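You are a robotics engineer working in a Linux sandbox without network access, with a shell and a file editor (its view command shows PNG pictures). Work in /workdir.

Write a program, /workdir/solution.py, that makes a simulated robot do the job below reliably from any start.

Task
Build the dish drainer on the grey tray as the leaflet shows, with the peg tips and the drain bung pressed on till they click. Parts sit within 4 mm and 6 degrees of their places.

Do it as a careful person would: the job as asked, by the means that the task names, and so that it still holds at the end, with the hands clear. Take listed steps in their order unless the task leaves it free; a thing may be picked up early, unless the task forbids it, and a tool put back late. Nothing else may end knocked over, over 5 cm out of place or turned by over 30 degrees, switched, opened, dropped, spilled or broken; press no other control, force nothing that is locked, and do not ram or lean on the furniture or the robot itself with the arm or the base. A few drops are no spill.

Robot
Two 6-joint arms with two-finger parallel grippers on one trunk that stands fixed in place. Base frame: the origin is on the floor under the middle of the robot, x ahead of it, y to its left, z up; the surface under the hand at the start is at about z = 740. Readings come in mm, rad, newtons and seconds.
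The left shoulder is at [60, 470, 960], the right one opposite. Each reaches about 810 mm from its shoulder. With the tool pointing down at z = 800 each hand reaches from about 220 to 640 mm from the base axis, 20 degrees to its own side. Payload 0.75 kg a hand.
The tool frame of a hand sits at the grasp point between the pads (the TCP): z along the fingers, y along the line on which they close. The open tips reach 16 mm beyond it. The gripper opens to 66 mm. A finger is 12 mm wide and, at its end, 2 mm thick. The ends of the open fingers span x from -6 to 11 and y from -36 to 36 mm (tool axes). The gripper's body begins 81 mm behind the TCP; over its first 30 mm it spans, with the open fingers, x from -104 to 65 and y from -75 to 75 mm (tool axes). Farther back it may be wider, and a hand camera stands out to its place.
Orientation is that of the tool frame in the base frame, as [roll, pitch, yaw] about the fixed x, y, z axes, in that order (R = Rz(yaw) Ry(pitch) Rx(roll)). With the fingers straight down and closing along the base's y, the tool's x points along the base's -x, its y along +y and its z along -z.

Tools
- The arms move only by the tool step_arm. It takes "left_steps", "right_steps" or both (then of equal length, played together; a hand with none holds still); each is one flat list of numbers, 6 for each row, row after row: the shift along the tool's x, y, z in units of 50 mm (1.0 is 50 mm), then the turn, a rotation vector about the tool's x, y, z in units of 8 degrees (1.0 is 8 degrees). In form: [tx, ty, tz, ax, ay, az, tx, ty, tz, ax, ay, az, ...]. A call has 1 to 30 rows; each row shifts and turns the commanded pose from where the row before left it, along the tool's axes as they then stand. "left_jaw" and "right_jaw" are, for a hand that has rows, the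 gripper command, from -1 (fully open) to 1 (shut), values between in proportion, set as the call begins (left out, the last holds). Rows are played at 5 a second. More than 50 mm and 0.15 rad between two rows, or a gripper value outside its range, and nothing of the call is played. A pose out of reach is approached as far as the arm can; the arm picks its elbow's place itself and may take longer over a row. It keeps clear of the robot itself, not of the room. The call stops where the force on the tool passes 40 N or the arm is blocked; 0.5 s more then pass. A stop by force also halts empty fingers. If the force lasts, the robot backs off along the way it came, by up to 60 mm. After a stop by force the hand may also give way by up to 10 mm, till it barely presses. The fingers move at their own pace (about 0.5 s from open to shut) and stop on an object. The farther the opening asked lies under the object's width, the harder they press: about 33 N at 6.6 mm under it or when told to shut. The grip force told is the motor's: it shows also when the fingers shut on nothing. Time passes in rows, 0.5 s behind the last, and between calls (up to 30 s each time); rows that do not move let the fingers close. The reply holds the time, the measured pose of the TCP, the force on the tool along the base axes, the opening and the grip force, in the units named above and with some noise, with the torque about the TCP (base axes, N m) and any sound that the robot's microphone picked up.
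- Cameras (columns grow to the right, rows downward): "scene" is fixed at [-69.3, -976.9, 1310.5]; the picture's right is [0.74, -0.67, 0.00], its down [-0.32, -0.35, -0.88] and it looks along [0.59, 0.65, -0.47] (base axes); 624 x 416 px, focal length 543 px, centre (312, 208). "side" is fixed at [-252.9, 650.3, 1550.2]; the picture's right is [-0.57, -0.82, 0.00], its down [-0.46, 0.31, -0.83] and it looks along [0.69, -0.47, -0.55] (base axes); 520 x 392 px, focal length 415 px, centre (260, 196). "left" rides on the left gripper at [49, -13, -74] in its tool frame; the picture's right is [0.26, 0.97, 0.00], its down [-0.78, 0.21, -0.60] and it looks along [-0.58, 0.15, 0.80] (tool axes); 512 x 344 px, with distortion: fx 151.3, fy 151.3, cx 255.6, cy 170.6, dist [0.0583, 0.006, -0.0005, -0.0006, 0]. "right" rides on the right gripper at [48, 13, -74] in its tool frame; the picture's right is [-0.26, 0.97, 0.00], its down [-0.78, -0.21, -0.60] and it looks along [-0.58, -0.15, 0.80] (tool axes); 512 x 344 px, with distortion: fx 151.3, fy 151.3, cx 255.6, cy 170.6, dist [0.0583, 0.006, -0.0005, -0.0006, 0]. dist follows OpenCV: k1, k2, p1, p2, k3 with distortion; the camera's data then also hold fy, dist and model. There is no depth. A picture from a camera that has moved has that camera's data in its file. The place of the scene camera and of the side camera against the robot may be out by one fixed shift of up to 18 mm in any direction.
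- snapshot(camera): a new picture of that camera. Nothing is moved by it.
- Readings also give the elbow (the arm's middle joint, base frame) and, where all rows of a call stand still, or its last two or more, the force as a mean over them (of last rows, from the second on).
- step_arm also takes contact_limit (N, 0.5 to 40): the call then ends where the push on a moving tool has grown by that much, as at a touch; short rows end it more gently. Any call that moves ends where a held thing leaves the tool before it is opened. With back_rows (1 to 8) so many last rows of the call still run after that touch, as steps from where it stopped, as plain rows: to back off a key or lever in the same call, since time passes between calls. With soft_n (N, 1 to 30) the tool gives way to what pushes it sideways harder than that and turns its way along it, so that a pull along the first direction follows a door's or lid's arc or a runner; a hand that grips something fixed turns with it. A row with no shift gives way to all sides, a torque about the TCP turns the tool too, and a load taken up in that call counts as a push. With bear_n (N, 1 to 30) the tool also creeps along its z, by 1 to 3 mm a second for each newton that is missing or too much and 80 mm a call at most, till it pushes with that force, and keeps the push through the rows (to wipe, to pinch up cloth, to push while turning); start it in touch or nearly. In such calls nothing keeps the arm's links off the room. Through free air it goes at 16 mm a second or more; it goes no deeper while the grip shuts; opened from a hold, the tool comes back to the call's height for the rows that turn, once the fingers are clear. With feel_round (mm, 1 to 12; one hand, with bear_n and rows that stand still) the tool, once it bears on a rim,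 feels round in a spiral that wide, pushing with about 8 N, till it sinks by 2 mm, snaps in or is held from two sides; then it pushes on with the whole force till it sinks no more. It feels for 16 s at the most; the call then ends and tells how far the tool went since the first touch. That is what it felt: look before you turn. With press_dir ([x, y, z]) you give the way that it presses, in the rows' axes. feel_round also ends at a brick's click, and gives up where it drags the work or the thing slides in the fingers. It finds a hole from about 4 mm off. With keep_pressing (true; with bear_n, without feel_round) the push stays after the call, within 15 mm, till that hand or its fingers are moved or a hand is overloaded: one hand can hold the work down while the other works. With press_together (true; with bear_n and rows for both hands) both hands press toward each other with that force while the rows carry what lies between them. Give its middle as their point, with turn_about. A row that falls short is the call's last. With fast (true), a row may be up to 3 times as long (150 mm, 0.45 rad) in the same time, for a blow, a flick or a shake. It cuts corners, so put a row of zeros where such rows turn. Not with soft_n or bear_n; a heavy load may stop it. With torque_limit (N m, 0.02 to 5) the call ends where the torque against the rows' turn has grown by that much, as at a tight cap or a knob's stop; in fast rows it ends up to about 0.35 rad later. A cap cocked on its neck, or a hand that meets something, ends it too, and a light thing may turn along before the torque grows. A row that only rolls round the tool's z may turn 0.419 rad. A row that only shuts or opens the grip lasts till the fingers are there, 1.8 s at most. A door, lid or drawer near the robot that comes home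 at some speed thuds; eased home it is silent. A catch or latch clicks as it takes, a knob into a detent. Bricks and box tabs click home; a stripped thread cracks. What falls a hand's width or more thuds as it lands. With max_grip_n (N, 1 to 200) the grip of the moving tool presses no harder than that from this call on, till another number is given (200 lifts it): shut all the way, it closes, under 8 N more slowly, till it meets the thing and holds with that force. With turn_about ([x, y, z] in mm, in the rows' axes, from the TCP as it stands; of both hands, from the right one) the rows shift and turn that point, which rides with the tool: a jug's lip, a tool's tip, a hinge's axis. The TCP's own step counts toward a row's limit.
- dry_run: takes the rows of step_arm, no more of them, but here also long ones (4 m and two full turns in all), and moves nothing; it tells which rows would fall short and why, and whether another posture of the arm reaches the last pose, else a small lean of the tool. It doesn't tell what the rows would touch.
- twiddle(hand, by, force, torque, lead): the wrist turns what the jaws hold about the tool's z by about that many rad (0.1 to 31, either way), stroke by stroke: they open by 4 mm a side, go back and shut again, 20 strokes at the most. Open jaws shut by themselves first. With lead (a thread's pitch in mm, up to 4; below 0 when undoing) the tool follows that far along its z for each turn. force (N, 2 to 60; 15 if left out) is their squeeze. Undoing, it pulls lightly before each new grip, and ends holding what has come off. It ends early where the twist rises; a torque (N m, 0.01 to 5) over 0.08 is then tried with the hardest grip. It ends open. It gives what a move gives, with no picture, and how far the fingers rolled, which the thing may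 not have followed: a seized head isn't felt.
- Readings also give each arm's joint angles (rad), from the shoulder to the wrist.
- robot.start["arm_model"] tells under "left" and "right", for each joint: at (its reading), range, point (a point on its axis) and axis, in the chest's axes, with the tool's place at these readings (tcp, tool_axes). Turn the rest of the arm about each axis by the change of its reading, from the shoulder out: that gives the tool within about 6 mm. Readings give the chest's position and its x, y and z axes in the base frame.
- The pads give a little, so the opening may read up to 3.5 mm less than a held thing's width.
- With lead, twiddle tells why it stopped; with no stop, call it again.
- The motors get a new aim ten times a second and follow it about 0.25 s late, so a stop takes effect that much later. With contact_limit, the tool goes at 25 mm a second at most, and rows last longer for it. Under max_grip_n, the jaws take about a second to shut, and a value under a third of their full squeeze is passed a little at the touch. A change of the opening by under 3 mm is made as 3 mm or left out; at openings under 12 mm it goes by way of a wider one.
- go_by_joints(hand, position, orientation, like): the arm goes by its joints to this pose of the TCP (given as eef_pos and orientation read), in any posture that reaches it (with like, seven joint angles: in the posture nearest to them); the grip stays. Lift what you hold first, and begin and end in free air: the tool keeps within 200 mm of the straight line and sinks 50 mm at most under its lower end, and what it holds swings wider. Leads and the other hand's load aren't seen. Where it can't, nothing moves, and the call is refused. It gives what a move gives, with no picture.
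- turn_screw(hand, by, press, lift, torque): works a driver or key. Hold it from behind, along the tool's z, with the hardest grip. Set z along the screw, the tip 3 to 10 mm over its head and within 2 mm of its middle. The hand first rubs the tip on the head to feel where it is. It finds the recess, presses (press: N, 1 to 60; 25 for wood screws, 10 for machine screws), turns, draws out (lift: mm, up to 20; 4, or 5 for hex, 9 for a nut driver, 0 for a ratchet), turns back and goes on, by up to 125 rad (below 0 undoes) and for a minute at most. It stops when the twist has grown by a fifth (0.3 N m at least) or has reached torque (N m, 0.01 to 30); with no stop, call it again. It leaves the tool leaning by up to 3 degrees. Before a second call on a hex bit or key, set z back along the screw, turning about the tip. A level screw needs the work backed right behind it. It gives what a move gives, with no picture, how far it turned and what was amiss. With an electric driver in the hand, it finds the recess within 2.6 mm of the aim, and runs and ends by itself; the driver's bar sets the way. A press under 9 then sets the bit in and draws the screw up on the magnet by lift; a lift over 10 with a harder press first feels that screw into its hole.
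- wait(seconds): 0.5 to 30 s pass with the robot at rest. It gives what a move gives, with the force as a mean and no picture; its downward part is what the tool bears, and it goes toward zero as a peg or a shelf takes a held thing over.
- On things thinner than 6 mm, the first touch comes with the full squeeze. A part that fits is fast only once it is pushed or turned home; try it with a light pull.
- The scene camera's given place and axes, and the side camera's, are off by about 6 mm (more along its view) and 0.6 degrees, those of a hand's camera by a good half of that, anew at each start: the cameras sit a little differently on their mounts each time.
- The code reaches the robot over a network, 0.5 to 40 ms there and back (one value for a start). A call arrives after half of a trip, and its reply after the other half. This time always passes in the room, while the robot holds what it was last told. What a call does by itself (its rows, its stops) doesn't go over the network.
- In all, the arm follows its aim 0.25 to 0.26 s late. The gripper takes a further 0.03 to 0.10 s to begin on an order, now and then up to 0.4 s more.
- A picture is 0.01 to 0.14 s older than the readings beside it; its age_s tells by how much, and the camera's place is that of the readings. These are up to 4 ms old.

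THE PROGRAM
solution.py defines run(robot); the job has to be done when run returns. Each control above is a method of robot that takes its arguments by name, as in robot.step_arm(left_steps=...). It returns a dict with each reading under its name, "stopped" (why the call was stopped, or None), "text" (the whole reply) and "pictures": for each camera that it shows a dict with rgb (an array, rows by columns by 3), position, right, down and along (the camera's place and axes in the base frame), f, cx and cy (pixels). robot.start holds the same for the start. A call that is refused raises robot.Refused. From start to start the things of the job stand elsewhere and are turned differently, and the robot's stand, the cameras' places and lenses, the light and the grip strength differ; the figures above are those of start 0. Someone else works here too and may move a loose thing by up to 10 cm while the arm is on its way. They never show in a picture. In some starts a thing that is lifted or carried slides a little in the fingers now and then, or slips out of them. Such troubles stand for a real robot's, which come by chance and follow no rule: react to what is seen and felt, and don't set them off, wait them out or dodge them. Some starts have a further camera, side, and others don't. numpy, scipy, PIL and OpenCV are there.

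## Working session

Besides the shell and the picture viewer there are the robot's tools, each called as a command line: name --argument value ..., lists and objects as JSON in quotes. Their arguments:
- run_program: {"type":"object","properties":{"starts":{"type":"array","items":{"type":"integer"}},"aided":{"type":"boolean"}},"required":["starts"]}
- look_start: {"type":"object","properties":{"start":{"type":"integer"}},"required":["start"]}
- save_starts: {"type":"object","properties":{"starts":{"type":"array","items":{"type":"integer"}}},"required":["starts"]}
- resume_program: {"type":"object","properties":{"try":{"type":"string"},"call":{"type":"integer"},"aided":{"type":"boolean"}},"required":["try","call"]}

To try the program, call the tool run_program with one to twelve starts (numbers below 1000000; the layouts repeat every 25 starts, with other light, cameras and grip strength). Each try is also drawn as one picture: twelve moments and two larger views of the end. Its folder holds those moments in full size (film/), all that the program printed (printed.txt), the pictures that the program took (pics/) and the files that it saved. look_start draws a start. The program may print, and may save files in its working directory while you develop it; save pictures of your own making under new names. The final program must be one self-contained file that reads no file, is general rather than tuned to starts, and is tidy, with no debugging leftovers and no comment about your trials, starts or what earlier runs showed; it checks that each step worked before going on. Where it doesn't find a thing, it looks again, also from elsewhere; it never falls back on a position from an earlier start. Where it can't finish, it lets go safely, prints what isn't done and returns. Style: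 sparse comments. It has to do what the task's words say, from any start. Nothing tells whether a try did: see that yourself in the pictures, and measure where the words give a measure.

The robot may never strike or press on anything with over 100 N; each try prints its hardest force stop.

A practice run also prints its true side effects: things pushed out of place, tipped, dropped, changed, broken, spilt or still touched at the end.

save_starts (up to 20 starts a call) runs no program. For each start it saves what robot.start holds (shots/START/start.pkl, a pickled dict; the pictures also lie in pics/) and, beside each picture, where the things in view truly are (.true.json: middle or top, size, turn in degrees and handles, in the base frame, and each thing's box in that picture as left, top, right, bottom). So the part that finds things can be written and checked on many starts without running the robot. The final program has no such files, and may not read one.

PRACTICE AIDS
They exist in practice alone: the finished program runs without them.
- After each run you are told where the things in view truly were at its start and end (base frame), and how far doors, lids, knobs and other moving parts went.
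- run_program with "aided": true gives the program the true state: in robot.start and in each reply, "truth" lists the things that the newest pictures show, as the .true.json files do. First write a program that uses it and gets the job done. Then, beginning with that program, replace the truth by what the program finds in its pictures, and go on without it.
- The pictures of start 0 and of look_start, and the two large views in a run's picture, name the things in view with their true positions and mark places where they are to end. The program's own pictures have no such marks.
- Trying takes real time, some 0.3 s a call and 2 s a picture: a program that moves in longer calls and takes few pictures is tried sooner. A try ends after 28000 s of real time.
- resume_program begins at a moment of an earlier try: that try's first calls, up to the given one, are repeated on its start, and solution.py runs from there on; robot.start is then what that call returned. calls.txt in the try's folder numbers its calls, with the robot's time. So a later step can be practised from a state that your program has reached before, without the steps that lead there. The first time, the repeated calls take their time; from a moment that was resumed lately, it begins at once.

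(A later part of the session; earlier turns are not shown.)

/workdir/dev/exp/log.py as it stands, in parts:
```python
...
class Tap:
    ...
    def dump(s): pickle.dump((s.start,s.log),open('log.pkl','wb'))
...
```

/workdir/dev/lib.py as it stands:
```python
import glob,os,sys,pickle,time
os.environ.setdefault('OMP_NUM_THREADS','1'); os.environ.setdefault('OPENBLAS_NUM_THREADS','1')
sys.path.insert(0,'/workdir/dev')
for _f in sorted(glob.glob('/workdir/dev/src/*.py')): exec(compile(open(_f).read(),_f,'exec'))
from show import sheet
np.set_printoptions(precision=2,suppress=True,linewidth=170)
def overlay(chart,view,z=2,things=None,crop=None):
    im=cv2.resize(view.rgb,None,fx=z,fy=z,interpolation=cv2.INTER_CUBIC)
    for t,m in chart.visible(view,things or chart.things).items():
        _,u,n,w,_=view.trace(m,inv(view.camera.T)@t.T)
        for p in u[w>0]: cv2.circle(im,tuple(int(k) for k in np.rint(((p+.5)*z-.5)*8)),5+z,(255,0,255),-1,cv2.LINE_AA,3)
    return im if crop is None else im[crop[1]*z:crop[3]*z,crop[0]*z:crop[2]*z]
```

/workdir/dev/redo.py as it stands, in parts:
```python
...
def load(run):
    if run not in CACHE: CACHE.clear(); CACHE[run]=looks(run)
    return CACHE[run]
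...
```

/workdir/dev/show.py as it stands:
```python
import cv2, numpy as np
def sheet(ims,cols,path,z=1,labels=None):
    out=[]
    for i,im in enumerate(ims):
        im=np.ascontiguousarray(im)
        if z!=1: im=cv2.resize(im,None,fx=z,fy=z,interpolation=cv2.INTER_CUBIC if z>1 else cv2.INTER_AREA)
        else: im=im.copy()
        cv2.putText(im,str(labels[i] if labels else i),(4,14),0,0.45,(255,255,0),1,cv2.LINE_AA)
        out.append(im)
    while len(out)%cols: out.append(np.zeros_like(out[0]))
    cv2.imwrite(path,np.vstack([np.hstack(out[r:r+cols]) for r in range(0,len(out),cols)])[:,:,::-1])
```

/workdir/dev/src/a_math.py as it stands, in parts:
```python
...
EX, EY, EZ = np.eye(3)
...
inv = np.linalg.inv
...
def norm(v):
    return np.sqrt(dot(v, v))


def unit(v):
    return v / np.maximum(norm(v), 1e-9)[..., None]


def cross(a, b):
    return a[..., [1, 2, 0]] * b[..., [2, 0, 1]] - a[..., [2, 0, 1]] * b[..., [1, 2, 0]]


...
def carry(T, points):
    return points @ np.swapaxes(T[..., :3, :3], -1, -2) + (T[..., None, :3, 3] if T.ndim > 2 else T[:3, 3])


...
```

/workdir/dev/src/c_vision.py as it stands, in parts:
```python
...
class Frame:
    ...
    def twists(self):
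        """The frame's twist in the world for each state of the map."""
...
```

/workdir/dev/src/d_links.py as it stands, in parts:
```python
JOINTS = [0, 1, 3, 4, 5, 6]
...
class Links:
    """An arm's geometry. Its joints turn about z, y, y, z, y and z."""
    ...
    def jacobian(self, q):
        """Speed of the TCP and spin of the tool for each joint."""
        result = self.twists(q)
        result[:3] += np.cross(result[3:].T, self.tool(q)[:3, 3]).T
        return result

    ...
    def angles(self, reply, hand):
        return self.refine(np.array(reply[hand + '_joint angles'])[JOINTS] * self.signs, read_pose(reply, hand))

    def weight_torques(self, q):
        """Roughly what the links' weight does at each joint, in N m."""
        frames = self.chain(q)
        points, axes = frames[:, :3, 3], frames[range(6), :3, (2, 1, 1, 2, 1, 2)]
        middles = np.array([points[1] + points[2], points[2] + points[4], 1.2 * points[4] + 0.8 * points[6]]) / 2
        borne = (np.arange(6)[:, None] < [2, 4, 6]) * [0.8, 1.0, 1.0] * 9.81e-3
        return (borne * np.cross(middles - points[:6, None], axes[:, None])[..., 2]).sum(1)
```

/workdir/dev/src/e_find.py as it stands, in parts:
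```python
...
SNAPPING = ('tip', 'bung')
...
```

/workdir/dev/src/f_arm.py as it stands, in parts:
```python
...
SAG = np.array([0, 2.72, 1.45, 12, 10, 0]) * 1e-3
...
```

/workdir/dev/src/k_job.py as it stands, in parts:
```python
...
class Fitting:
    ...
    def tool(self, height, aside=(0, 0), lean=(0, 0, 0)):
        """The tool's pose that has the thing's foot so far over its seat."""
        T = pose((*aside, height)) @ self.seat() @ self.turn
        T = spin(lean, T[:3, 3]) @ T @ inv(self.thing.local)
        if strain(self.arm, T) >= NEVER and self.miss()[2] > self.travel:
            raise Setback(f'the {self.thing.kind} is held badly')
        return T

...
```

```bash
cd /workdir; cat > dev/h12.py <<'E'
# wrench change between hover and each step down
import sys; sys.path.insert(0,'/workdir/dev')
from lib import *
s,log=pickle.load(open(sys.argv[1]+'/log.pkl','rb')); a,b=int(sys.argv[2]),int(sys.argv[3]); LK={h:Links(s,h) for h in('left','right')}
for l in log:
    if l[0]=='call' and l[2]=='go_by_joints': prev,cur=globals().get('cur'),l
    if l[0]=='note' and l[2]=='look': st=l[4]
    if l[0]=='note' and a<=l[1]<=b and l[2] in('near','down'):
        h=cur[3]['hand']; L=LK[h]; q=L.angles(cur[4],h); aim=np.array(cur[3]['like'])[JOINTS]*L.signs
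        W=np.r_[cur[4][h+'_ft_force'],cur[4][h+'_wrist_torque']]
        if l[2]=='near':
            W0,lag0=W,aim-q; A=st['arms'][h]; T=st['things'][A['held']][1]; print(l[1],'feet',(carry(T,np.array([(-48,0,0),(48,0,0.)]))-A['T'][:3,3]).round(0).tolist(),'lag',((aim-q)*1e3).round(0))
        else: print('   ',l[3],l[4].round(1),'dF',(W-W0)[:3].round(1),'dM',((W-W0)[3:]*1e3).round(),'dlag',((aim-q-lag0)*1e3).round(0))
E
python dev/h12.py runs/013_start87 290 455
```

```text
298 feet [[-46.0, 6.0, -93.0], [50.0, 7.0, -93.0]] lag [ 4. -3.  3.  3. -6. -0.]
    19.5 [-0.3 -0.6 19.5] dF [-0.4  0.8  0.4] dM [50.  0. 30.] dlag [  0.   0.   2.  10.  -0. -11.]
    16.5 [-0.2 -0.5 16.4] dF [-0.3  0.8  0.4] dM [ 50.  20. -10.] dlag [ -1.   0.   2.   8.   2. -11.]
    13.0 [-0.2 -0.7 13.2] dF [0.5 1.5 0.5] dM [ 50. -10.  20.] dlag [ -1.   2.   2.  11.   2. -14.]
    8.0 [-0.3 -0.7  8.1] dF [ 1.7  1.4 -0.2] dM [20. 20. 40.] dlag [-1.  2. -0.  6.  4. -8.]
    -0.5 [-0.3  0.   0.9] dF [-0.2  1.5  2.4] dM [-20. -50. -20.] dlag [ -5.   7.  -0.   7.   7. -14.]
358 feet [[-70.0, -4.0, -94.0], [26.0, -4.0, -94.0]] lag [ 3. -1.  0.  2. -1. -1.]
    19.5 [-0.4  0.3 23.2] dF [1.2 1.9 7. ] dM [-70. 140. -60.] dlag [-1.  5.  3.  1. -9.  4.]
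366 feet [[-72.0, -4.0, -94.0], [24.0, -3.0, -94.0]] lag [ 2. -3. -0.  2.  2. -0.]
    19.5 [ 0.5  0.1 23.3] dF [4.6 3.1 9.5] dM [ 50.  80. -40.] dlag [-2.  5.  4.  2. -8. -0.]
376 feet [[-72.0, -5.0, -94.0], [24.0, -4.0, -95.0]] lag [ 4. -4.  4.  0. -1.  0.]
    19.5 [ 0.8  0.5 23.5] dF [ 1.7  0.  10.1] dM [120. 130. -60.] dlag [  1.   5.   4.  -4. -11.   3.]
382 feet [[-72.0, -4.0, -94.0], [24.0, -3.0, -94.0]] lag [ 1. -7.  7.  2. -5.  1.]
    19.5 [-2.  -0.4 23.3] dF [ 4.7  2.1 12.5] dM [-30. 110. -70.] dlag [ -3.   4.   4.   4. -11.   2.]
388 feet [[-72.0, -4.0, -94.0], [24.0, -3.0, -94.0]] lag [ 2. -5.  3.  2. -1. -1.]
    19.5 [ 0.6  0.9 23.1] dF [ 1.8 -0.1 10.8] dM [ 40. 150. -70.] dlag [-1.  7. -0.  4. -6.  2.]
394 feet [[-72.0, -4.0, -94.0], [24.0, -3.0, -95.0]] lag [ 3. -3.  1.  0. -0.  1.]
    19.5 [-0.  -0.7 23.4] dF [ 2.6  1.5 11.5] dM [ 60. 190. -50.] dlag [ 1.  7.  3. -3. -6.  1.]
400 feet [[-73.0, -4.0, -94.0], [23.0, -4.0, -95.0]] lag [ 4. -4.  3.  1.  0.  6.]
    19.5 [ 1.1 -1.3 23.5] dF [ 1.5 -0.8 12. ] dM [130. -10.  80.] dlag [-2.  6.  3.  3. -9.  3.]
406 feet [[-72.0, -5.0, -95.0], [24.0, -3.0, -95.0]] lag [ 3. -4.  1.  0.  2.  3.]
    19.5 [-0.9  1.7 22.6] dF [0.2 0.6 8.4] dM [ 20. 200. -30.] dlag [ 1.  7.  0. -2. -4.  1.]
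420 feet [[-72.0, -5.0, -94.0], [24.0, -4.0, -95.0]] lag [ 2. -4.  2.  2.  2. -1.]
    19.5 [-0.6  0.2 22.7] dF [1.9 1.  6.7] dM [100. 110.  40.] dlag [-0.  4.  3. -1. -9.  4.]
426 feet [[-72.0, -5.0, -95.0], [24.0, -4.0, -95.0]] lag [ 2. -1. -1.  2.  4.  2.]
    19.5 [-0.3 -0.  22.6] dF [ 2.  -0.3  7. ] dM [ 50. 110. -70.] dlag [ 2.  4.  3. -2. -8.  5.]
438 feet [[-74.0, -5.0, -94.0], [22.0, -5.0, -95.0]] lag [ 2. -4.  2.  0. -1.  1.]
    19.5 [ 1.6  1.2 22.3] dF [-3.3 -0.4  6.5] dM [130.  60. -40.] dlag [-1.  4.  2.  2. -7.  6.]
450 feet [[-72.0, -5.0, -95.0], [24.0, -4.0, -95.0]] lag [ 4. -7.  7. -0. -5.  2.]
    19.5 [-2.2 -1.6 20.6] dF [1.4 0.7 5.4] dM [  70.  110. -100.] dlag [-1.  4. -2.  1.  1.  0.]
    16.5 [-0.1 -1.2 19.1] dF [ 2.4 -0.7  5.8] dM [ 30. 150. -10.] dlag [-2.  8. -0.  4.  2.  1.]
```

```bash
cd /workdir; cat > dev/h13.py <<'E'
# hoop fits: camera in the hoop's frame, stops
import sys; sys.path.insert(0,'/workdir/dev')
from lib import *
out=[]
for run in sys.argv[1:]:
    s,log=pickle.load(open(run+'/log.pkl','rb')); cur=None
    for l in log:
        if l[0]!='note': continue
        if l[2]=='look': st=l[4]
        if l[2]=='plan': cur=l[3]=='hoop' and 'passing' not in l[4]; g=l[4]['grip']; arm=l[4]['arm']; downs=[]; cam=None
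        if l[2]=='near' and cur:
            a=st['arms'][arm]; downs.append(0)
            if cam is None: T=st['things'][a['held']][1]; cam=(inv(T)@a['camera'])[:3,3]; px=carry(inv(T)@a['T'],EZ*g['depth']); f=np.sign(cam[0]); cam=cam*[f,f,1]; px=px*[f,f,1]; w=a['width']
        if l[2]=='down' and cur and downs: downs[-1]=round(l[4][2],1)
        if l[2] in('released','setback') and cur:
            if downs: out.append((abs(cam[1]),f"{run[-2:]} {l[1]} {arm[0]} cam {cam.round(0)} pinch {px.round(0)} w{w} {l[2][:3]} "+' '.join(map(str,downs))))
            cur=None
for o in sorted(out): print(o[1])
E
python dev/h13.py runs/013_start*
```

```text
96 266 l cam [103.  -5. 138.] pinch [18.  0. 86.] w4.6 rel 20.6 2.1
76 621 r cam [114.  -7.  92.] pinch [19. -2. 86.] w4.5 rel 1.4
79 186 l cam [ 95.  -8. 136.] pinch [20. -1. 89.] w4.5 rel 0.2
76 543 r cam [114.  -8.  93.] pinch [19. -1. 87.] w4.5 rel 0.5
76 497 r cam [113.  -8.  96.] pinch [18. -0. 88.] w4.5 rel 22.1 21.4 22.5 0.8
76 790 r cam [115.  -9.  93.] pinch [19. -1. 88.] w4.8 rel 1.2
76 391 r cam [111.   9. 116.] pinch [20. -1. 87.] w4.5 rel 13.2 12.5 12.3 11.5 10.9 11.2 10.4 1.8
87 407 r cam [102.  10. 138.] pinch [19.  2. 89.] w4.4 set 23.2 23.3 23.5 23.3 23.1 23.4 23.5 22.6
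76 256 r cam [ 94. -10.  67.] pinch [ 1.  0. 89.] w3.0 rel 20.5 20.1 19.5 20.1 20.3 19.3 -0.4
96 220 l cam [ 70. -11. 155.] pinch [-1. -0. 87.] w4.6 rel 0.5
96 185 l cam [ 51. -12. 156.] pinch [-20.  -0.  87.] w4.6 rel 0.2
79 236 r cam [102. -13. 141.] pinch [17.  0. 87.] w4.5 rel 0.2
87 490 r cam [101.  13. 141.] pinch [21.  2. 89.] w4.4 set 22.7 22.6 22.3 19.1 22.2 21.7 22.0 22.0
79 344 r cam [100. -13. 142.] pinch [16.  0. 87.] w4.5 rel -1.1
79 297 r cam [101. -13. 140.] pinch [16.  0. 87.] w4.5 rel 0.4
98 313 r cam [104. -13. 142.] pinch [17.  1. 89.] w4.5 rel 0.8
79 398 r cam [102. -13. 143.] pinch [18.  0. 88.] w4.5 rel 20.2 -0.7
98 246 r cam [104. -13. 141.] pinch [17.  1. 88.] w4.5 rel 20.1 21.3 22.3 -0.1
96 322 r cam [105. -14. 140.] pinch [18. -0. 87.] w4.6 rel 1.2
93 358 r cam [ 82.  18. 135.] pinch [-0.  1. 90.] w4.6 rel 21.9 -0.1
93 409 r cam [ 79.  19. 137.] pinch [-1.  1. 88.] w4.6 rel 3.3
98 508 r cam [ 86.  22. 134.] pinch [-1.  0. 86.] w4.5 rel 0.8
98 560 r cam [ 86.  23. 135.] pinch [-1.  1. 87.] w4.5 rel 0.9
98 456 r cam [ 87.  23. 136.] pinch [ 0.  1. 87.] w4.5 rel 0.8
98 403 r cam [ 86.  25. 136.] pinch [-1.  2. 88.] w4.5 rel 1.3
93 194 r cam [ 46.  31. 150.] pinch [-18.   0.  87.] w4.6 rel 0.2
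93 229 r cam [ 46.  32. 150.] pinch [-19.   0.  88.] w4.6 rel -0.5
85 447 r cam [ 50.  32. 142.] pinch [-19.  -1.  86.] w4.4 rel 0.4
85 397 r cam [ 67.  32. 143.] pinch [-0. -1. 87.] w4.4 rel -0.2
85 315 r cam [ 68.  33. 145.] pinch [ 0. -1. 88.] w4.4 rel -0.8
85 251 r cam [ 67.  34. 145.] pinch [-1. -0. 88.] w4.4 rel -0.2
85 284 r cam [ 67.  34. 145.] pinch [-0. -0. 88.] w4.4 rel -0.7
76 743 r cam [ 86.  34. 121.] pinch [ 3. -1. 87.] w4.5 rel 21.4 21.8 21.2 20.1 -0.6
92 226 r cam [ 71.  34. 147.] pinch [ 1. -0. 88.] w4.6 rel -0.4
92 286 r cam [ 71.  35. 146.] pinch [ 0. -0. 88.] w4.6 rel 0.4
92 257 r cam [ 71.  35. 147.] pinch [ 0. -0. 88.] w4.6 rel -0.6
92 430 r cam [ 71.  36. 146.] pinch [ 0.  1. 89.] w4.6 rel 0.5
96 370 r cam [ 71.  36. 152.] pinch [-0. -0. 87.] w4.6 rel 0.9
87 245 r cam [ 68.  37. 145.] pinch [ 0. -0. 85.] w4.4 rel 1.0
87 210 r cam [ 68.  37. 145.] pinch [-0.  0. 86.] w4.4 rel 0.7
87 175 r cam [ 32. -39. 162.] pinch [-15.   2.  87.] w4.4 rel 1.1
87 276 r cam [ 67.  41. 146.] pinch [-1.  2. 88.] w4.4 rel 1.2
87 307 r cam [ 68.  41. 146.] pinch [ 0.  2. 88.] w4.4 rel 0.9
79 437 r cam [ 30. -42. 165.] pinch [-18.   1.  87.] w4.5 rel -0.2
93 307 r cam [ 46.  49. 135.] pinch [-18.  -2.  86.] w4.6 rel 0.6
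93 258 r cam [ 46.  51. 135.] pinch [-18.  -1.  87.] w4.6 rel 1.0
96 420 r cam [ 53.  55. 135.] pinch [-18.  -0.  87.] w4.6 rel 0.5
79 485 r cam [ 49.  57. 134.] pinch [-18.  -1.  86.] w4.5 rel 1.0
85 348 r cam [ 66.  58. 129.] pinch [-1.  5. 90.] w4.4 rel -0.2
92 334 r cam [ 33.  66. 140.] pinch [-19.   0.  88.] w4.6 rel 0.9
92 381 r cam [ 34.  66. 138.] pinch [-18.   0.  88.] w4.6 rel 0.2
```

```bash
cd /workdir; cat > dev/h14.py <<'E'
# width of a held cap against its distance from its seat
import sys; sys.path.insert(0,'/workdir/dev')
from lib import *
for run in sys.argv[1:]:
    s,log=pickle.load(open(run+'/log.pkl','rb')); LK={h:Links(s,h) for h in('left','right')}; st=None; last=None; o=''
    for l in log:
        if l[0]=='note' and l[2]=='look': st=l[4]
        if l[0]=='call' and 'left_width' in l[4] and st:
            for h,A in st['arms'].items():
                if A['held'] is not None and st['things'][A['held']][0] in SNAPPING:
                    k,T=st['things'][A['held']][:2]; T=LK[h].tool(LK[h].angles(l[4],h)+A['bias'])@inv(A['T'])@T
                    tr=[t[1] for t in st['things'] if t[0]=='tray'][0]
                    seats=np.array([carry(t[1],EZ*101.5+EZ*5) for t in st['things'] if t[0]=='peg']) if k=='tip' else carry(tr,np.array([[122,28,5.]]))
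                    d=T[:3,3]-seats; d=d[norm(d).argmin()]; w=l[4][h+'_width']
                    if norm(d)<30 and last and abs(w-last[0])>0.9 and l[1]-last[2]<3 and w<24 and last[0]<24: print(run[-2:],l[1],k,'w',last[0],'->',w,'at',last[1].round(1),'->',d.round(1),l[4][h+'_finger_force'])
                    last=(w,d,l[1])
E
python dev/h14.py runs/013_start{76,93,98,85} | head -40; ls -d runs/00[89]* runs/010*; python - <<'E'
import pickle,glob
for r in sorted(glob.glob('/workdir/runs/00[89]_*'))+sorted(glob.glob('/workdir/runs/010_*')):
    try: s,log=pickle.load(open(r+'/log.pkl','rb'))
    except Exception as e: continue
    W=[]
    for l in log:
        if l[0]=='call' and 'right_width' in l[4]:
            w=(round(l[4]['right_width']),round(l[4]['right_finger_force']))
            if w[1]>15 and 6<w[0]<24 and (not W or W[-1][0]!=w[0]): W.append(w)
    print(r[-12:],W[:30])
E
```

```text
76 920 tip w 17.8 -> 19.0 at [-0.5 -0.  15.1] -> [ 0.3 -1.  20.3] 7.6
76 969 tip w 18.0 -> 19.2 at [-0.8  0.2 21.4] -> [ 2.  -2.2 22.4] 6.6
76 1064 tip w 18.0 -> 19.0 at [ 0.5  0.  22. ] -> [-1.6 -1.5 21.7] 8.2
76 1147 tip w 16.8 -> 18.2 at [-0.2 -0.1 76.8] -> [-0.2 -0.6 20.8] 8.6
93 561 tip w 17.2 -> 18.1 at [ 0.6  0.5 75.9] -> [ 1.2 -1.2 22.8] 8.3
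93 563 tip w 18.1 -> 19.1 at [ 1.2 -1.2 22.8] -> [-1.3 -3.3 27.8] 7.6
93 661 tip w 17.2 -> 19.0 at [ 0.1 -1.4 78.3] -> [ 0.2  1.8 21.4] 8.2
93 734 tip w 16.8 -> 19.3 at [ 0.2 -0.3 23.7] -> [ 2.2  0.1 25.1] 8.0
93 807 tip w 17.6 -> 19.0 at [-0.1 -2.1 21.1] -> [ 0.6 -1.1 22.4] 7.4
93 841 tip w 17.9 -> 19.0 at [ 0.  -0.1 23. ] -> [ 0.1  0.1 23. ] 6.9
98 710 tip w 17.8 -> 19.0 at [ 0.1  0.8 22.6] -> [ 2.  -1.9 22.4] 8.4
98 746 tip w 17.2 -> 19.0 at [ 0.2  0.8 23.6] -> [ 2.  -2.2 23.8] 7.9
98 782 tip w 17.5 -> 19.0 at [-0.  -0.6 17.3] -> [-0.6 -0.8 19.4] 7.4
98 833 bung w 9.0 -> 12.0 at [-4.7 -6.3 71.9] -> [-0.6 -2.  12.9] 8.0
98 920 bung w 9.2 -> 12.0 at [-4.6 -6.  76.3] -> [-2.2 -2.1 17.3] 8.6
98 1023 bung w 9.2 -> 12.0 at [-6.  -7.  76.4] -> [-0.3 -1.8 17.5] 7.8
98 1127 bung w 10.5 -> 11.5 at [ -9.2 -10.9  68.9] -> [-1.5 -1.3 15.7] 8.1
85 603 tip w 18.0 -> 19.2 at [ 1.9 -0.3 22.6] -> [ 1.3 -0.7 23.2] 7.9
85 645 tip w 16.8 -> 18.0 at [ 0.9  0.3 24.6] -> [ 1.3 -0.6 23.3] 9.5
85 681 tip w 17.6 -> 18.8 at [ 1.6  1.5 23.2] -> [ 0.  -0.6 22.9] 8.4
85 714 bung w 19.2 -> 23.2 at [ 0.5 -0.3 74.7] -> [-1.8  0.5 18.3] 7.6
85 812 bung w 7.2 -> 11.2 at [ 0.3  0.6 75.6] -> [-0.3  1.  19.4] 9.8
runs/008_start0
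runs/008_start12
runs/008_start14
runs/008_start15
runs/009_start0
runs/009_start12
runs/009_start18
runs/010_start1
runs/010_start12
runs/010_start17
runs/010_start18
runs/010_start4
runs/010_start6
runs/010_start8
s/008_start0 [(10, 33), (13, 33)]
/008_start12 [(12, 29), (18, 29), (19, 29), (18, 29), (16, 29), (11, 29), (13, 29), (22, 30), (23, 29), (22, 29)]
/008_start14 [(12, 33), (18, 33), (19, 33), (18, 33), (13, 32), (8, 33)]
/008_start15 [(12, 33), (18, 33), (19, 32), (12, 33), (8, 33)]
s/009_start0 [(21, 33)]
/009_start12 [(21, 29), (11, 29), (10, 30), (11, 29), (10, 29), (11, 28), (10, 29), (11, 29), (10, 29)]
/009_start18 [(21, 30), (11, 30), (10, 30)]
s/010_start1 []
/010_start12 [(11, 29), (10, 28), (11, 29), (10, 29), (11, 29), (10, 29), (11, 29), (10, 29), (11, 29), (10, 29), (11, 29), (10, 29), (11, 29), (10, 28), (11, 29), (10, 29), (11, 29), (10, 29), (11, 29), (10, 29), (11, 29), (10, 29), (11, 29), (10, 29), (11, 29), (10, 29), (11, 30), (10, 29), (11, 29), (10, 29)]
/010_start17 [(11, 33)]
/010_start18 [(11, 30), (10, 30), (11, 30), (19, 30), (18, 30), (12, 30), (11, 30), (12, 30), (15, 30)]
s/010_start4 [(11, 34), (10, 32), (11, 32), (18, 33), (15, 33)]
s/010_start6 [(11, 33)]
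s/010_start8 [(10, 33), (11, 33), (10, 33), (18, 32), (11, 16), (14, 33)]
```

```bash
cd /workdir; cat > dev/h15.py <<'E'
# pushes: joint lag against predicted torque
import sys; sys.path.insert(0,'/workdir/dev')
from lib import *
R=[]
for run in sys.argv[1:]:
    s,log=pickle.load(open(run+'/log.pkl','rb')); LK={h:Links(s,h) for h in('left','right')}
    for l in log:
        if l[0]=='call' and l[2]=='go_by_joints': prev,cur=globals().get('cur'),l
        if l[0]=='note' and l[2]=='look': st=l[4]
        if l[0]=='note' and l[2]=='push':
            h=cur[3]['hand']; L=LK[h]; A=st['arms'][h]; q=L.angles(cur[4],h); aim=np.array(cur[3]['like'])[JOINTS]*L.signs
            k,T=st['things'][A['held']][:2]; T=L.tool(q+A['bias'])@inv(A['T'])@T
            tau=L.twists(q+A['bias']).T@np.r_[-EZ,np.cross(T[:3,3],-EZ)]*1e-3
            rad=unit((T[:3,3]-L.shoulder)*[1,1,0])
            R.append((run[-2:],l[1],k,l[3],(aim-q+SAG*L.weight_torques(q))*1e3,tau,l[4]@rad,l[4]@np.cross(EZ,rad),l[4][2],l[5][2],'snap' in l[7],L.jacobian(q)[:3].T@rad,L.jacobian(q)[2]))
for r in R[:40]: print(*r[:4],'lag',r[4].round(0),'tau',r[5].round(2),f'rad {r[6]:.1f} tan {r[7]:.1f} z {r[8]:.1f} F {r[9]}',r[10])
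for k in SNAPPING:
  for F in (6,10,14,18):
    X=np.array([r[6:10] for r in R if r[2]==k and r[3]==F])
    if len(X): print(k,F,len(X),X.mean(0),X.std(0))
pickle.dump(R,open('dev/push.pkl','wb'))
E
python dev/h15.py runs/013_start{79,85,92,96,98} runs/012_start{54,67}
```

```text
79 622 tip 6 lag [ 1. 38. 15.  3.  8.  2.] tau [0.   0.59 0.35 0.01 0.05 0.  ] rad -0.3 tan -0.3 z 3.5 F 11.4 False
79 623 tip 10 lag [ 1. 45. 18.  1.  5.  3.] tau [0.   0.58 0.34 0.01 0.05 0.  ] rad -2.7 tan 0.2 z -0.1 F 10.2 False
79 624 tip 14 lag [ 1. 57. 23. -0.  9.  4.] tau [0.   0.58 0.34 0.01 0.05 0.  ] rad -3.2 tan 0.6 z -2.7 F 21.9 True
79 670 tip 6 lag [ 1. 35. 11.  2. 10. -2.] tau [ 0.    0.54  0.33 -0.    0.05  0.  ] rad -1.0 tan 1.1 z 3.5 F 11.6 False
79 671 tip 10 lag [ 2. 44. 16.  1.  7. -1.] tau [ 0.    0.54  0.33 -0.    0.05  0.  ] rad -2.6 tan 0.8 z 1.0 F 11.3 False
79 672 tip 14 lag [ 1. 53. 20.  1. 11. -2.] tau [ 0.    0.54  0.33 -0.    0.05  0.  ] rad -3.5 tan 0.9 z -2.0 F 18.6 True
79 750 tip 6 lag [ 1. 32. 12. 22. -7. -2.] tau [ 0.    0.48  0.25  0.13 -0.06 -0.  ] rad -0.3 tan 2.1 z 4.6 F 9.3 False
79 751 tip 10 lag [  1.  44.  16.  39. -10.  -2.] tau [ 0.    0.48  0.25  0.13 -0.06 -0.  ] rad -0.2 tan 2.8 z 2.7 F 16.4 False
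79 752 tip 14 lag [  1.  52.  20.  46. -11.  -0.] tau [ 0.    0.48  0.25  0.13 -0.05 -0.  ] rad -0.8 tan 4.5 z -1.4 F 22.4 True
79 810 bung 6 lag [  1.  29.  -1. -20. -19.  -0.] tau [ 0.    0.42  0.18 -0.09 -0.11 -0.  ] rad 1.4 tan 0.3 z 5.1 F 12.0 False
79 811 bung 10 lag [ -3.  37.   2. -28. -20.  -1.] tau [ 0.    0.42  0.18 -0.09 -0.1  -0.  ] rad 1.5 tan 0.5 z 3.1 F 17.2 False
79 812 bung 14 lag [ -7.  43.   6. -33. -21.  -4.] tau [ 0.    0.42  0.18 -0.09 -0.1  -0.  ] rad 1.5 tan 0.5 z -0.6 F 17.7 True
85 623 tip 6 lag [ 1. 39. 13. -5.  6.  6.] tau [0.   0.56 0.34 0.   0.05 0.  ] rad -1.0 tan 1.4 z 3.2 F 9.6 False
85 624 tip 10 lag [ 0. 46. 21. -1.  4.  3.] tau [0.   0.56 0.33 0.   0.05 0.  ] rad -1.7 tan 1.0 z 1.7 F 15.6 False
85 625 tip 14 lag [ 1. 54. 20. -0.  9.  4.] tau [0.   0.56 0.33 0.   0.05 0.  ] rad -3.9 tan 1.0 z -2.5 F 19.6 True
85 659 tip 6 lag [ 0. 32. 14.  1. -2.  1.] tau [ 0.    0.53  0.29  0.    0.   -0.  ] rad -1.0 tan 0.2 z 4.0 F 7.9 False
85 660 tip 10 lag [ 1. 44. 19.  0. -2.  3.] tau [ 0.    0.53  0.29  0.    0.   -0.  ] rad -0.6 tan 0.4 z 2.3 F 11.7 False
85 661 tip 14 lag [ 0. 48. 21.  0.  1.  1.] tau [ 0.    0.52  0.29  0.    0.   -0.  ] rad -1.3 tan 0.8 z -2.2 F 17.9 True
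85 694 tip 6 lag [ 0. 37.  9. -1.  4.  1.] tau [ 0.    0.5   0.28 -0.   -0.    0.  ] rad 0.2 tan 1.4 z 3.2 F 11.6 False
85 695 tip 10 lag [ 0. 45. 17. -1.  2.  1.] tau [ 0.    0.5   0.28 -0.   -0.    0.  ] rad 0.4 tan 1.6 z 2.4 F 15.3 False
85 696 tip 14 lag [-0. 46. 22. -1. -0.  1.] tau [ 0.    0.5   0.28 -0.   -0.   -0.  ] rad -0.3 tan 1.7 z -2.1 F 17.4 True
85 837 bung 6 lag [  1.  36.   8. -10.   1.   2.] tau [ 0.    0.44  0.23 -0.03 -0.   -0.  ] rad -0.3 tan 0.8 z 5.1 F 10.9 False
85 838 bung 10 lag [  0.  41.  13. -14.   2.   3.] tau [ 0.    0.44  0.23 -0.03 -0.   -0.  ] rad -0.3 tan 0.9 z 4.4 F 11.9 False
85 839 bung 14 lag [ -2.  49.  14. -14.   8.   2.] tau [ 0.    0.44  0.23 -0.03  0.    0.  ] rad -0.4 tan 1.1 z 3.2 F 17.1 False
85 840 bung 18 lag [ -3.  52.  18. -13.   6.   0.] tau [ 0.    0.44  0.23 -0.03 -0.   -0.  ] rad -1.9 tan 0.8 z -0.2 F 18.0 True
92 577 tip 6 lag [ 2. 39. 14.  6. 12.  1.] tau [0.   0.58 0.34 0.01 0.04 0.  ] rad 1.4 tan -0.3 z 7.6 F 15.7 False
92 578 tip 10 lag [ 2. 49. 18.  6. 12.  1.] tau [0.   0.57 0.34 0.01 0.04 0.  ] rad 0.2 tan -0.4 z 6.3 F 15.5 False
92 579 tip 14 lag [ 2. 57. 22.  2.  7.  2.] tau [0.   0.57 0.33 0.   0.04 0.  ] rad -2.2 tan 0.8 z 3.7 F 17.0 False
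92 580 tip 18 lag [ 1. 67. 26.  3.  7.  1.] tau [0.   0.57 0.33 0.   0.04 0.  ] rad -3.6 tan 1.3 z 0.4 F 27.3 False
92 581 tip 22 lag [ 1. 79. 25.  1.  6.  0.] tau [0.   0.57 0.33 0.   0.04 0.  ] rad -6.4 tan 1.8 z -3.7 F 26.1 False
92 587 tip 6 lag [ 1. 40.  7. -0.  2.  1.] tau [0.   0.57 0.33 0.   0.04 0.  ] rad -2.1 tan 1.1 z -2.0 F 9.5 False
92 588 tip 10 lag [ 0. 50. 15.  1.  3.  0.] tau [0.   0.57 0.33 0.   0.04 0.  ] rad -2.2 tan 1.5 z -3.2 F 14.2 False
92 589 tip 14 lag [ 1. 53. 21. -1.  1.  1.] tau [0.   0.57 0.33 0.   0.04 0.  ] rad -3.6 tan 1.1 z -7.7 F 15.7 True
92 648 tip 6 lag [ 1. 34. 14.  1. -2.  1.] tau [ 0.    0.53  0.3  -0.    0.    0.  ] rad -0.3 tan 1.5 z 5.0 F 8.8 False
92 649 tip 10 lag [ 1. 45. 19.  0. -4.  3.] tau [ 0.    0.53  0.29 -0.    0.    0.  ] rad -0.7 tan 1.5 z 3.4 F 13.7 False
92 650 tip 14 lag [ 1. 51. 19.  0.  1.  2.] tau [ 0.    0.53  0.29 -0.    0.    0.  ] rad -1.4 tan 1.4 z -1.1 F 20.5 True
92 686 tip 6 lag [  1.  35.  10. -28. -18.  -1.] tau [ 0.    0.47  0.23 -0.15 -0.09 -0.  ] rad -1.3 tan 0.4 z 3.2 F 12.8 False
92 687 tip 10 lag [ -0.  43.  15. -40. -16.  -6.] tau [ 0.    0.47  0.23 -0.15 -0.09 -0.  ] rad -0.9 tan -0.9 z -1.5 F 18.8 True
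92 722 bung 6 lag [  2.  36.  10. -12.  -5.  -1.] tau [ 0.    0.44  0.22 -0.05 -0.02 -0.  ] rad 0.2 tan 0.5 z 5.1 F 11.9 False
92 723 bung 10 lag [ -1.  42.  14. -11.  -4.  -2.] tau [ 0.    0.44  0.22 -0.05 -0.02 -0.  ] rad 0.2 tan 0.6 z 3.6 F 15.4 False
tip 6 22 [-0.77  0.9   3.48 10.65] [1.03 0.65 1.82 1.97]
tip 10 22 [-1.57  0.81  0.65 14.18] [1.2  1.21 2.68 1.94]
tip 14 14 [-2.82  1.41 -1.85 18.88] [1.35 0.97 2.22 1.88]
tip 18 1 [-3.57  1.32  0.39 27.3 ] [0. 0. 0. 0.]
bung 6 4 [ 0.5   0.48  4.36 11.7 ] [0.62 0.21 1.31 0.46]
bung 10 4 [ 0.5   0.59  2.96 14.5 ] [0.66 0.19 1.33 1.99]
bung 14 4 [ 0.49  0.73 -0.05 16.75] [0.73 0.36 2.04 0.8 ]
bung 18 1 [-1.93  0.81 -0.17 18.  ] [0. 0. 0. 0.]
```

```bash
cd /workdir; wc -l dev/src/*; ls dev dev/exp runs | head -150
```

```text
    83 dev/src/a_math.py
   226 dev/src/b_shapes.py
   376 dev/src/c_vision.py
    79 dev/src/d_links.py
   100 dev/src/e_find.py
   174 dev/src/f_arm.py
    31 dev/src/g_solid.py
   193 dev/src/h_world.py
   266 dev/src/i_plan.py
   211 dev/src/j_moves.py
   405 dev/src/k_job.py
  2144 total
dev:
ba.py
ba2.py
ba3.py
build.py
c1.py
core0.py
ed.py
exp
f1.py
f2.py
f3.py
f4.py
f5.py
f6.py
fake.py
fitted.pkl
h1.py
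h10.py
h11.py
h12.py
h13.py
h14.py
h15.py
h2.py
h3.py
h4.py
h5.py
h6.py
h7.py
h8.py
h9.py
k1.py
k2.py
k3.py
k4.py
k5.py
k6.py
kin0.py
lib.py
m1.py
m2.py
m3.py
mon.sh
n.sh
notes.py
ov.py
ov2.py
p1.py
p2.py
p3.py
p4.py
p5.py
push.pkl
qs.py
r1.py
r2.py
r3.py
redo.py
replay.py
rp.py
s1.py
s2.py
s3.py
show.py
src
t1.py
t2.py
t3.py
t87.py
v
views.pkl
views2.pkl
z1.py
z2.py
z3.py
z4.py
z5.py
z6.py
z7.py

dev/exp:
e1.py
e2.py
e3.py
e4.py
id1.py
log.py
survey1.py

runs:
003_start0
004_start0
004_start3
004_start5
005_start0
005_start1
005_start2
005_start3
005_start5
005_start9
006_start0
006_start1
006_start10
006_start12
006_start13
006_start16
006_start17
006_start18
006_start19
006_start21
006_start24
006_start7
007_start0
007_start15
007_start5
008_start0
008_start12
008_start14
008_start15
009_start0
009_start12
009_start18
010_start1
010_start12
010_start17
010_start18
010_start4
010_start6
010_start8
011_start27
011_start28
011_start29
011_start30
011_start32
011_start33
011_start35
011_start38
011_start42
011_start43
011_start44
011_start49
012_start51
012_start54
012_start60
012_start62
012_start67
012_start68
012_start71
012_start73
```

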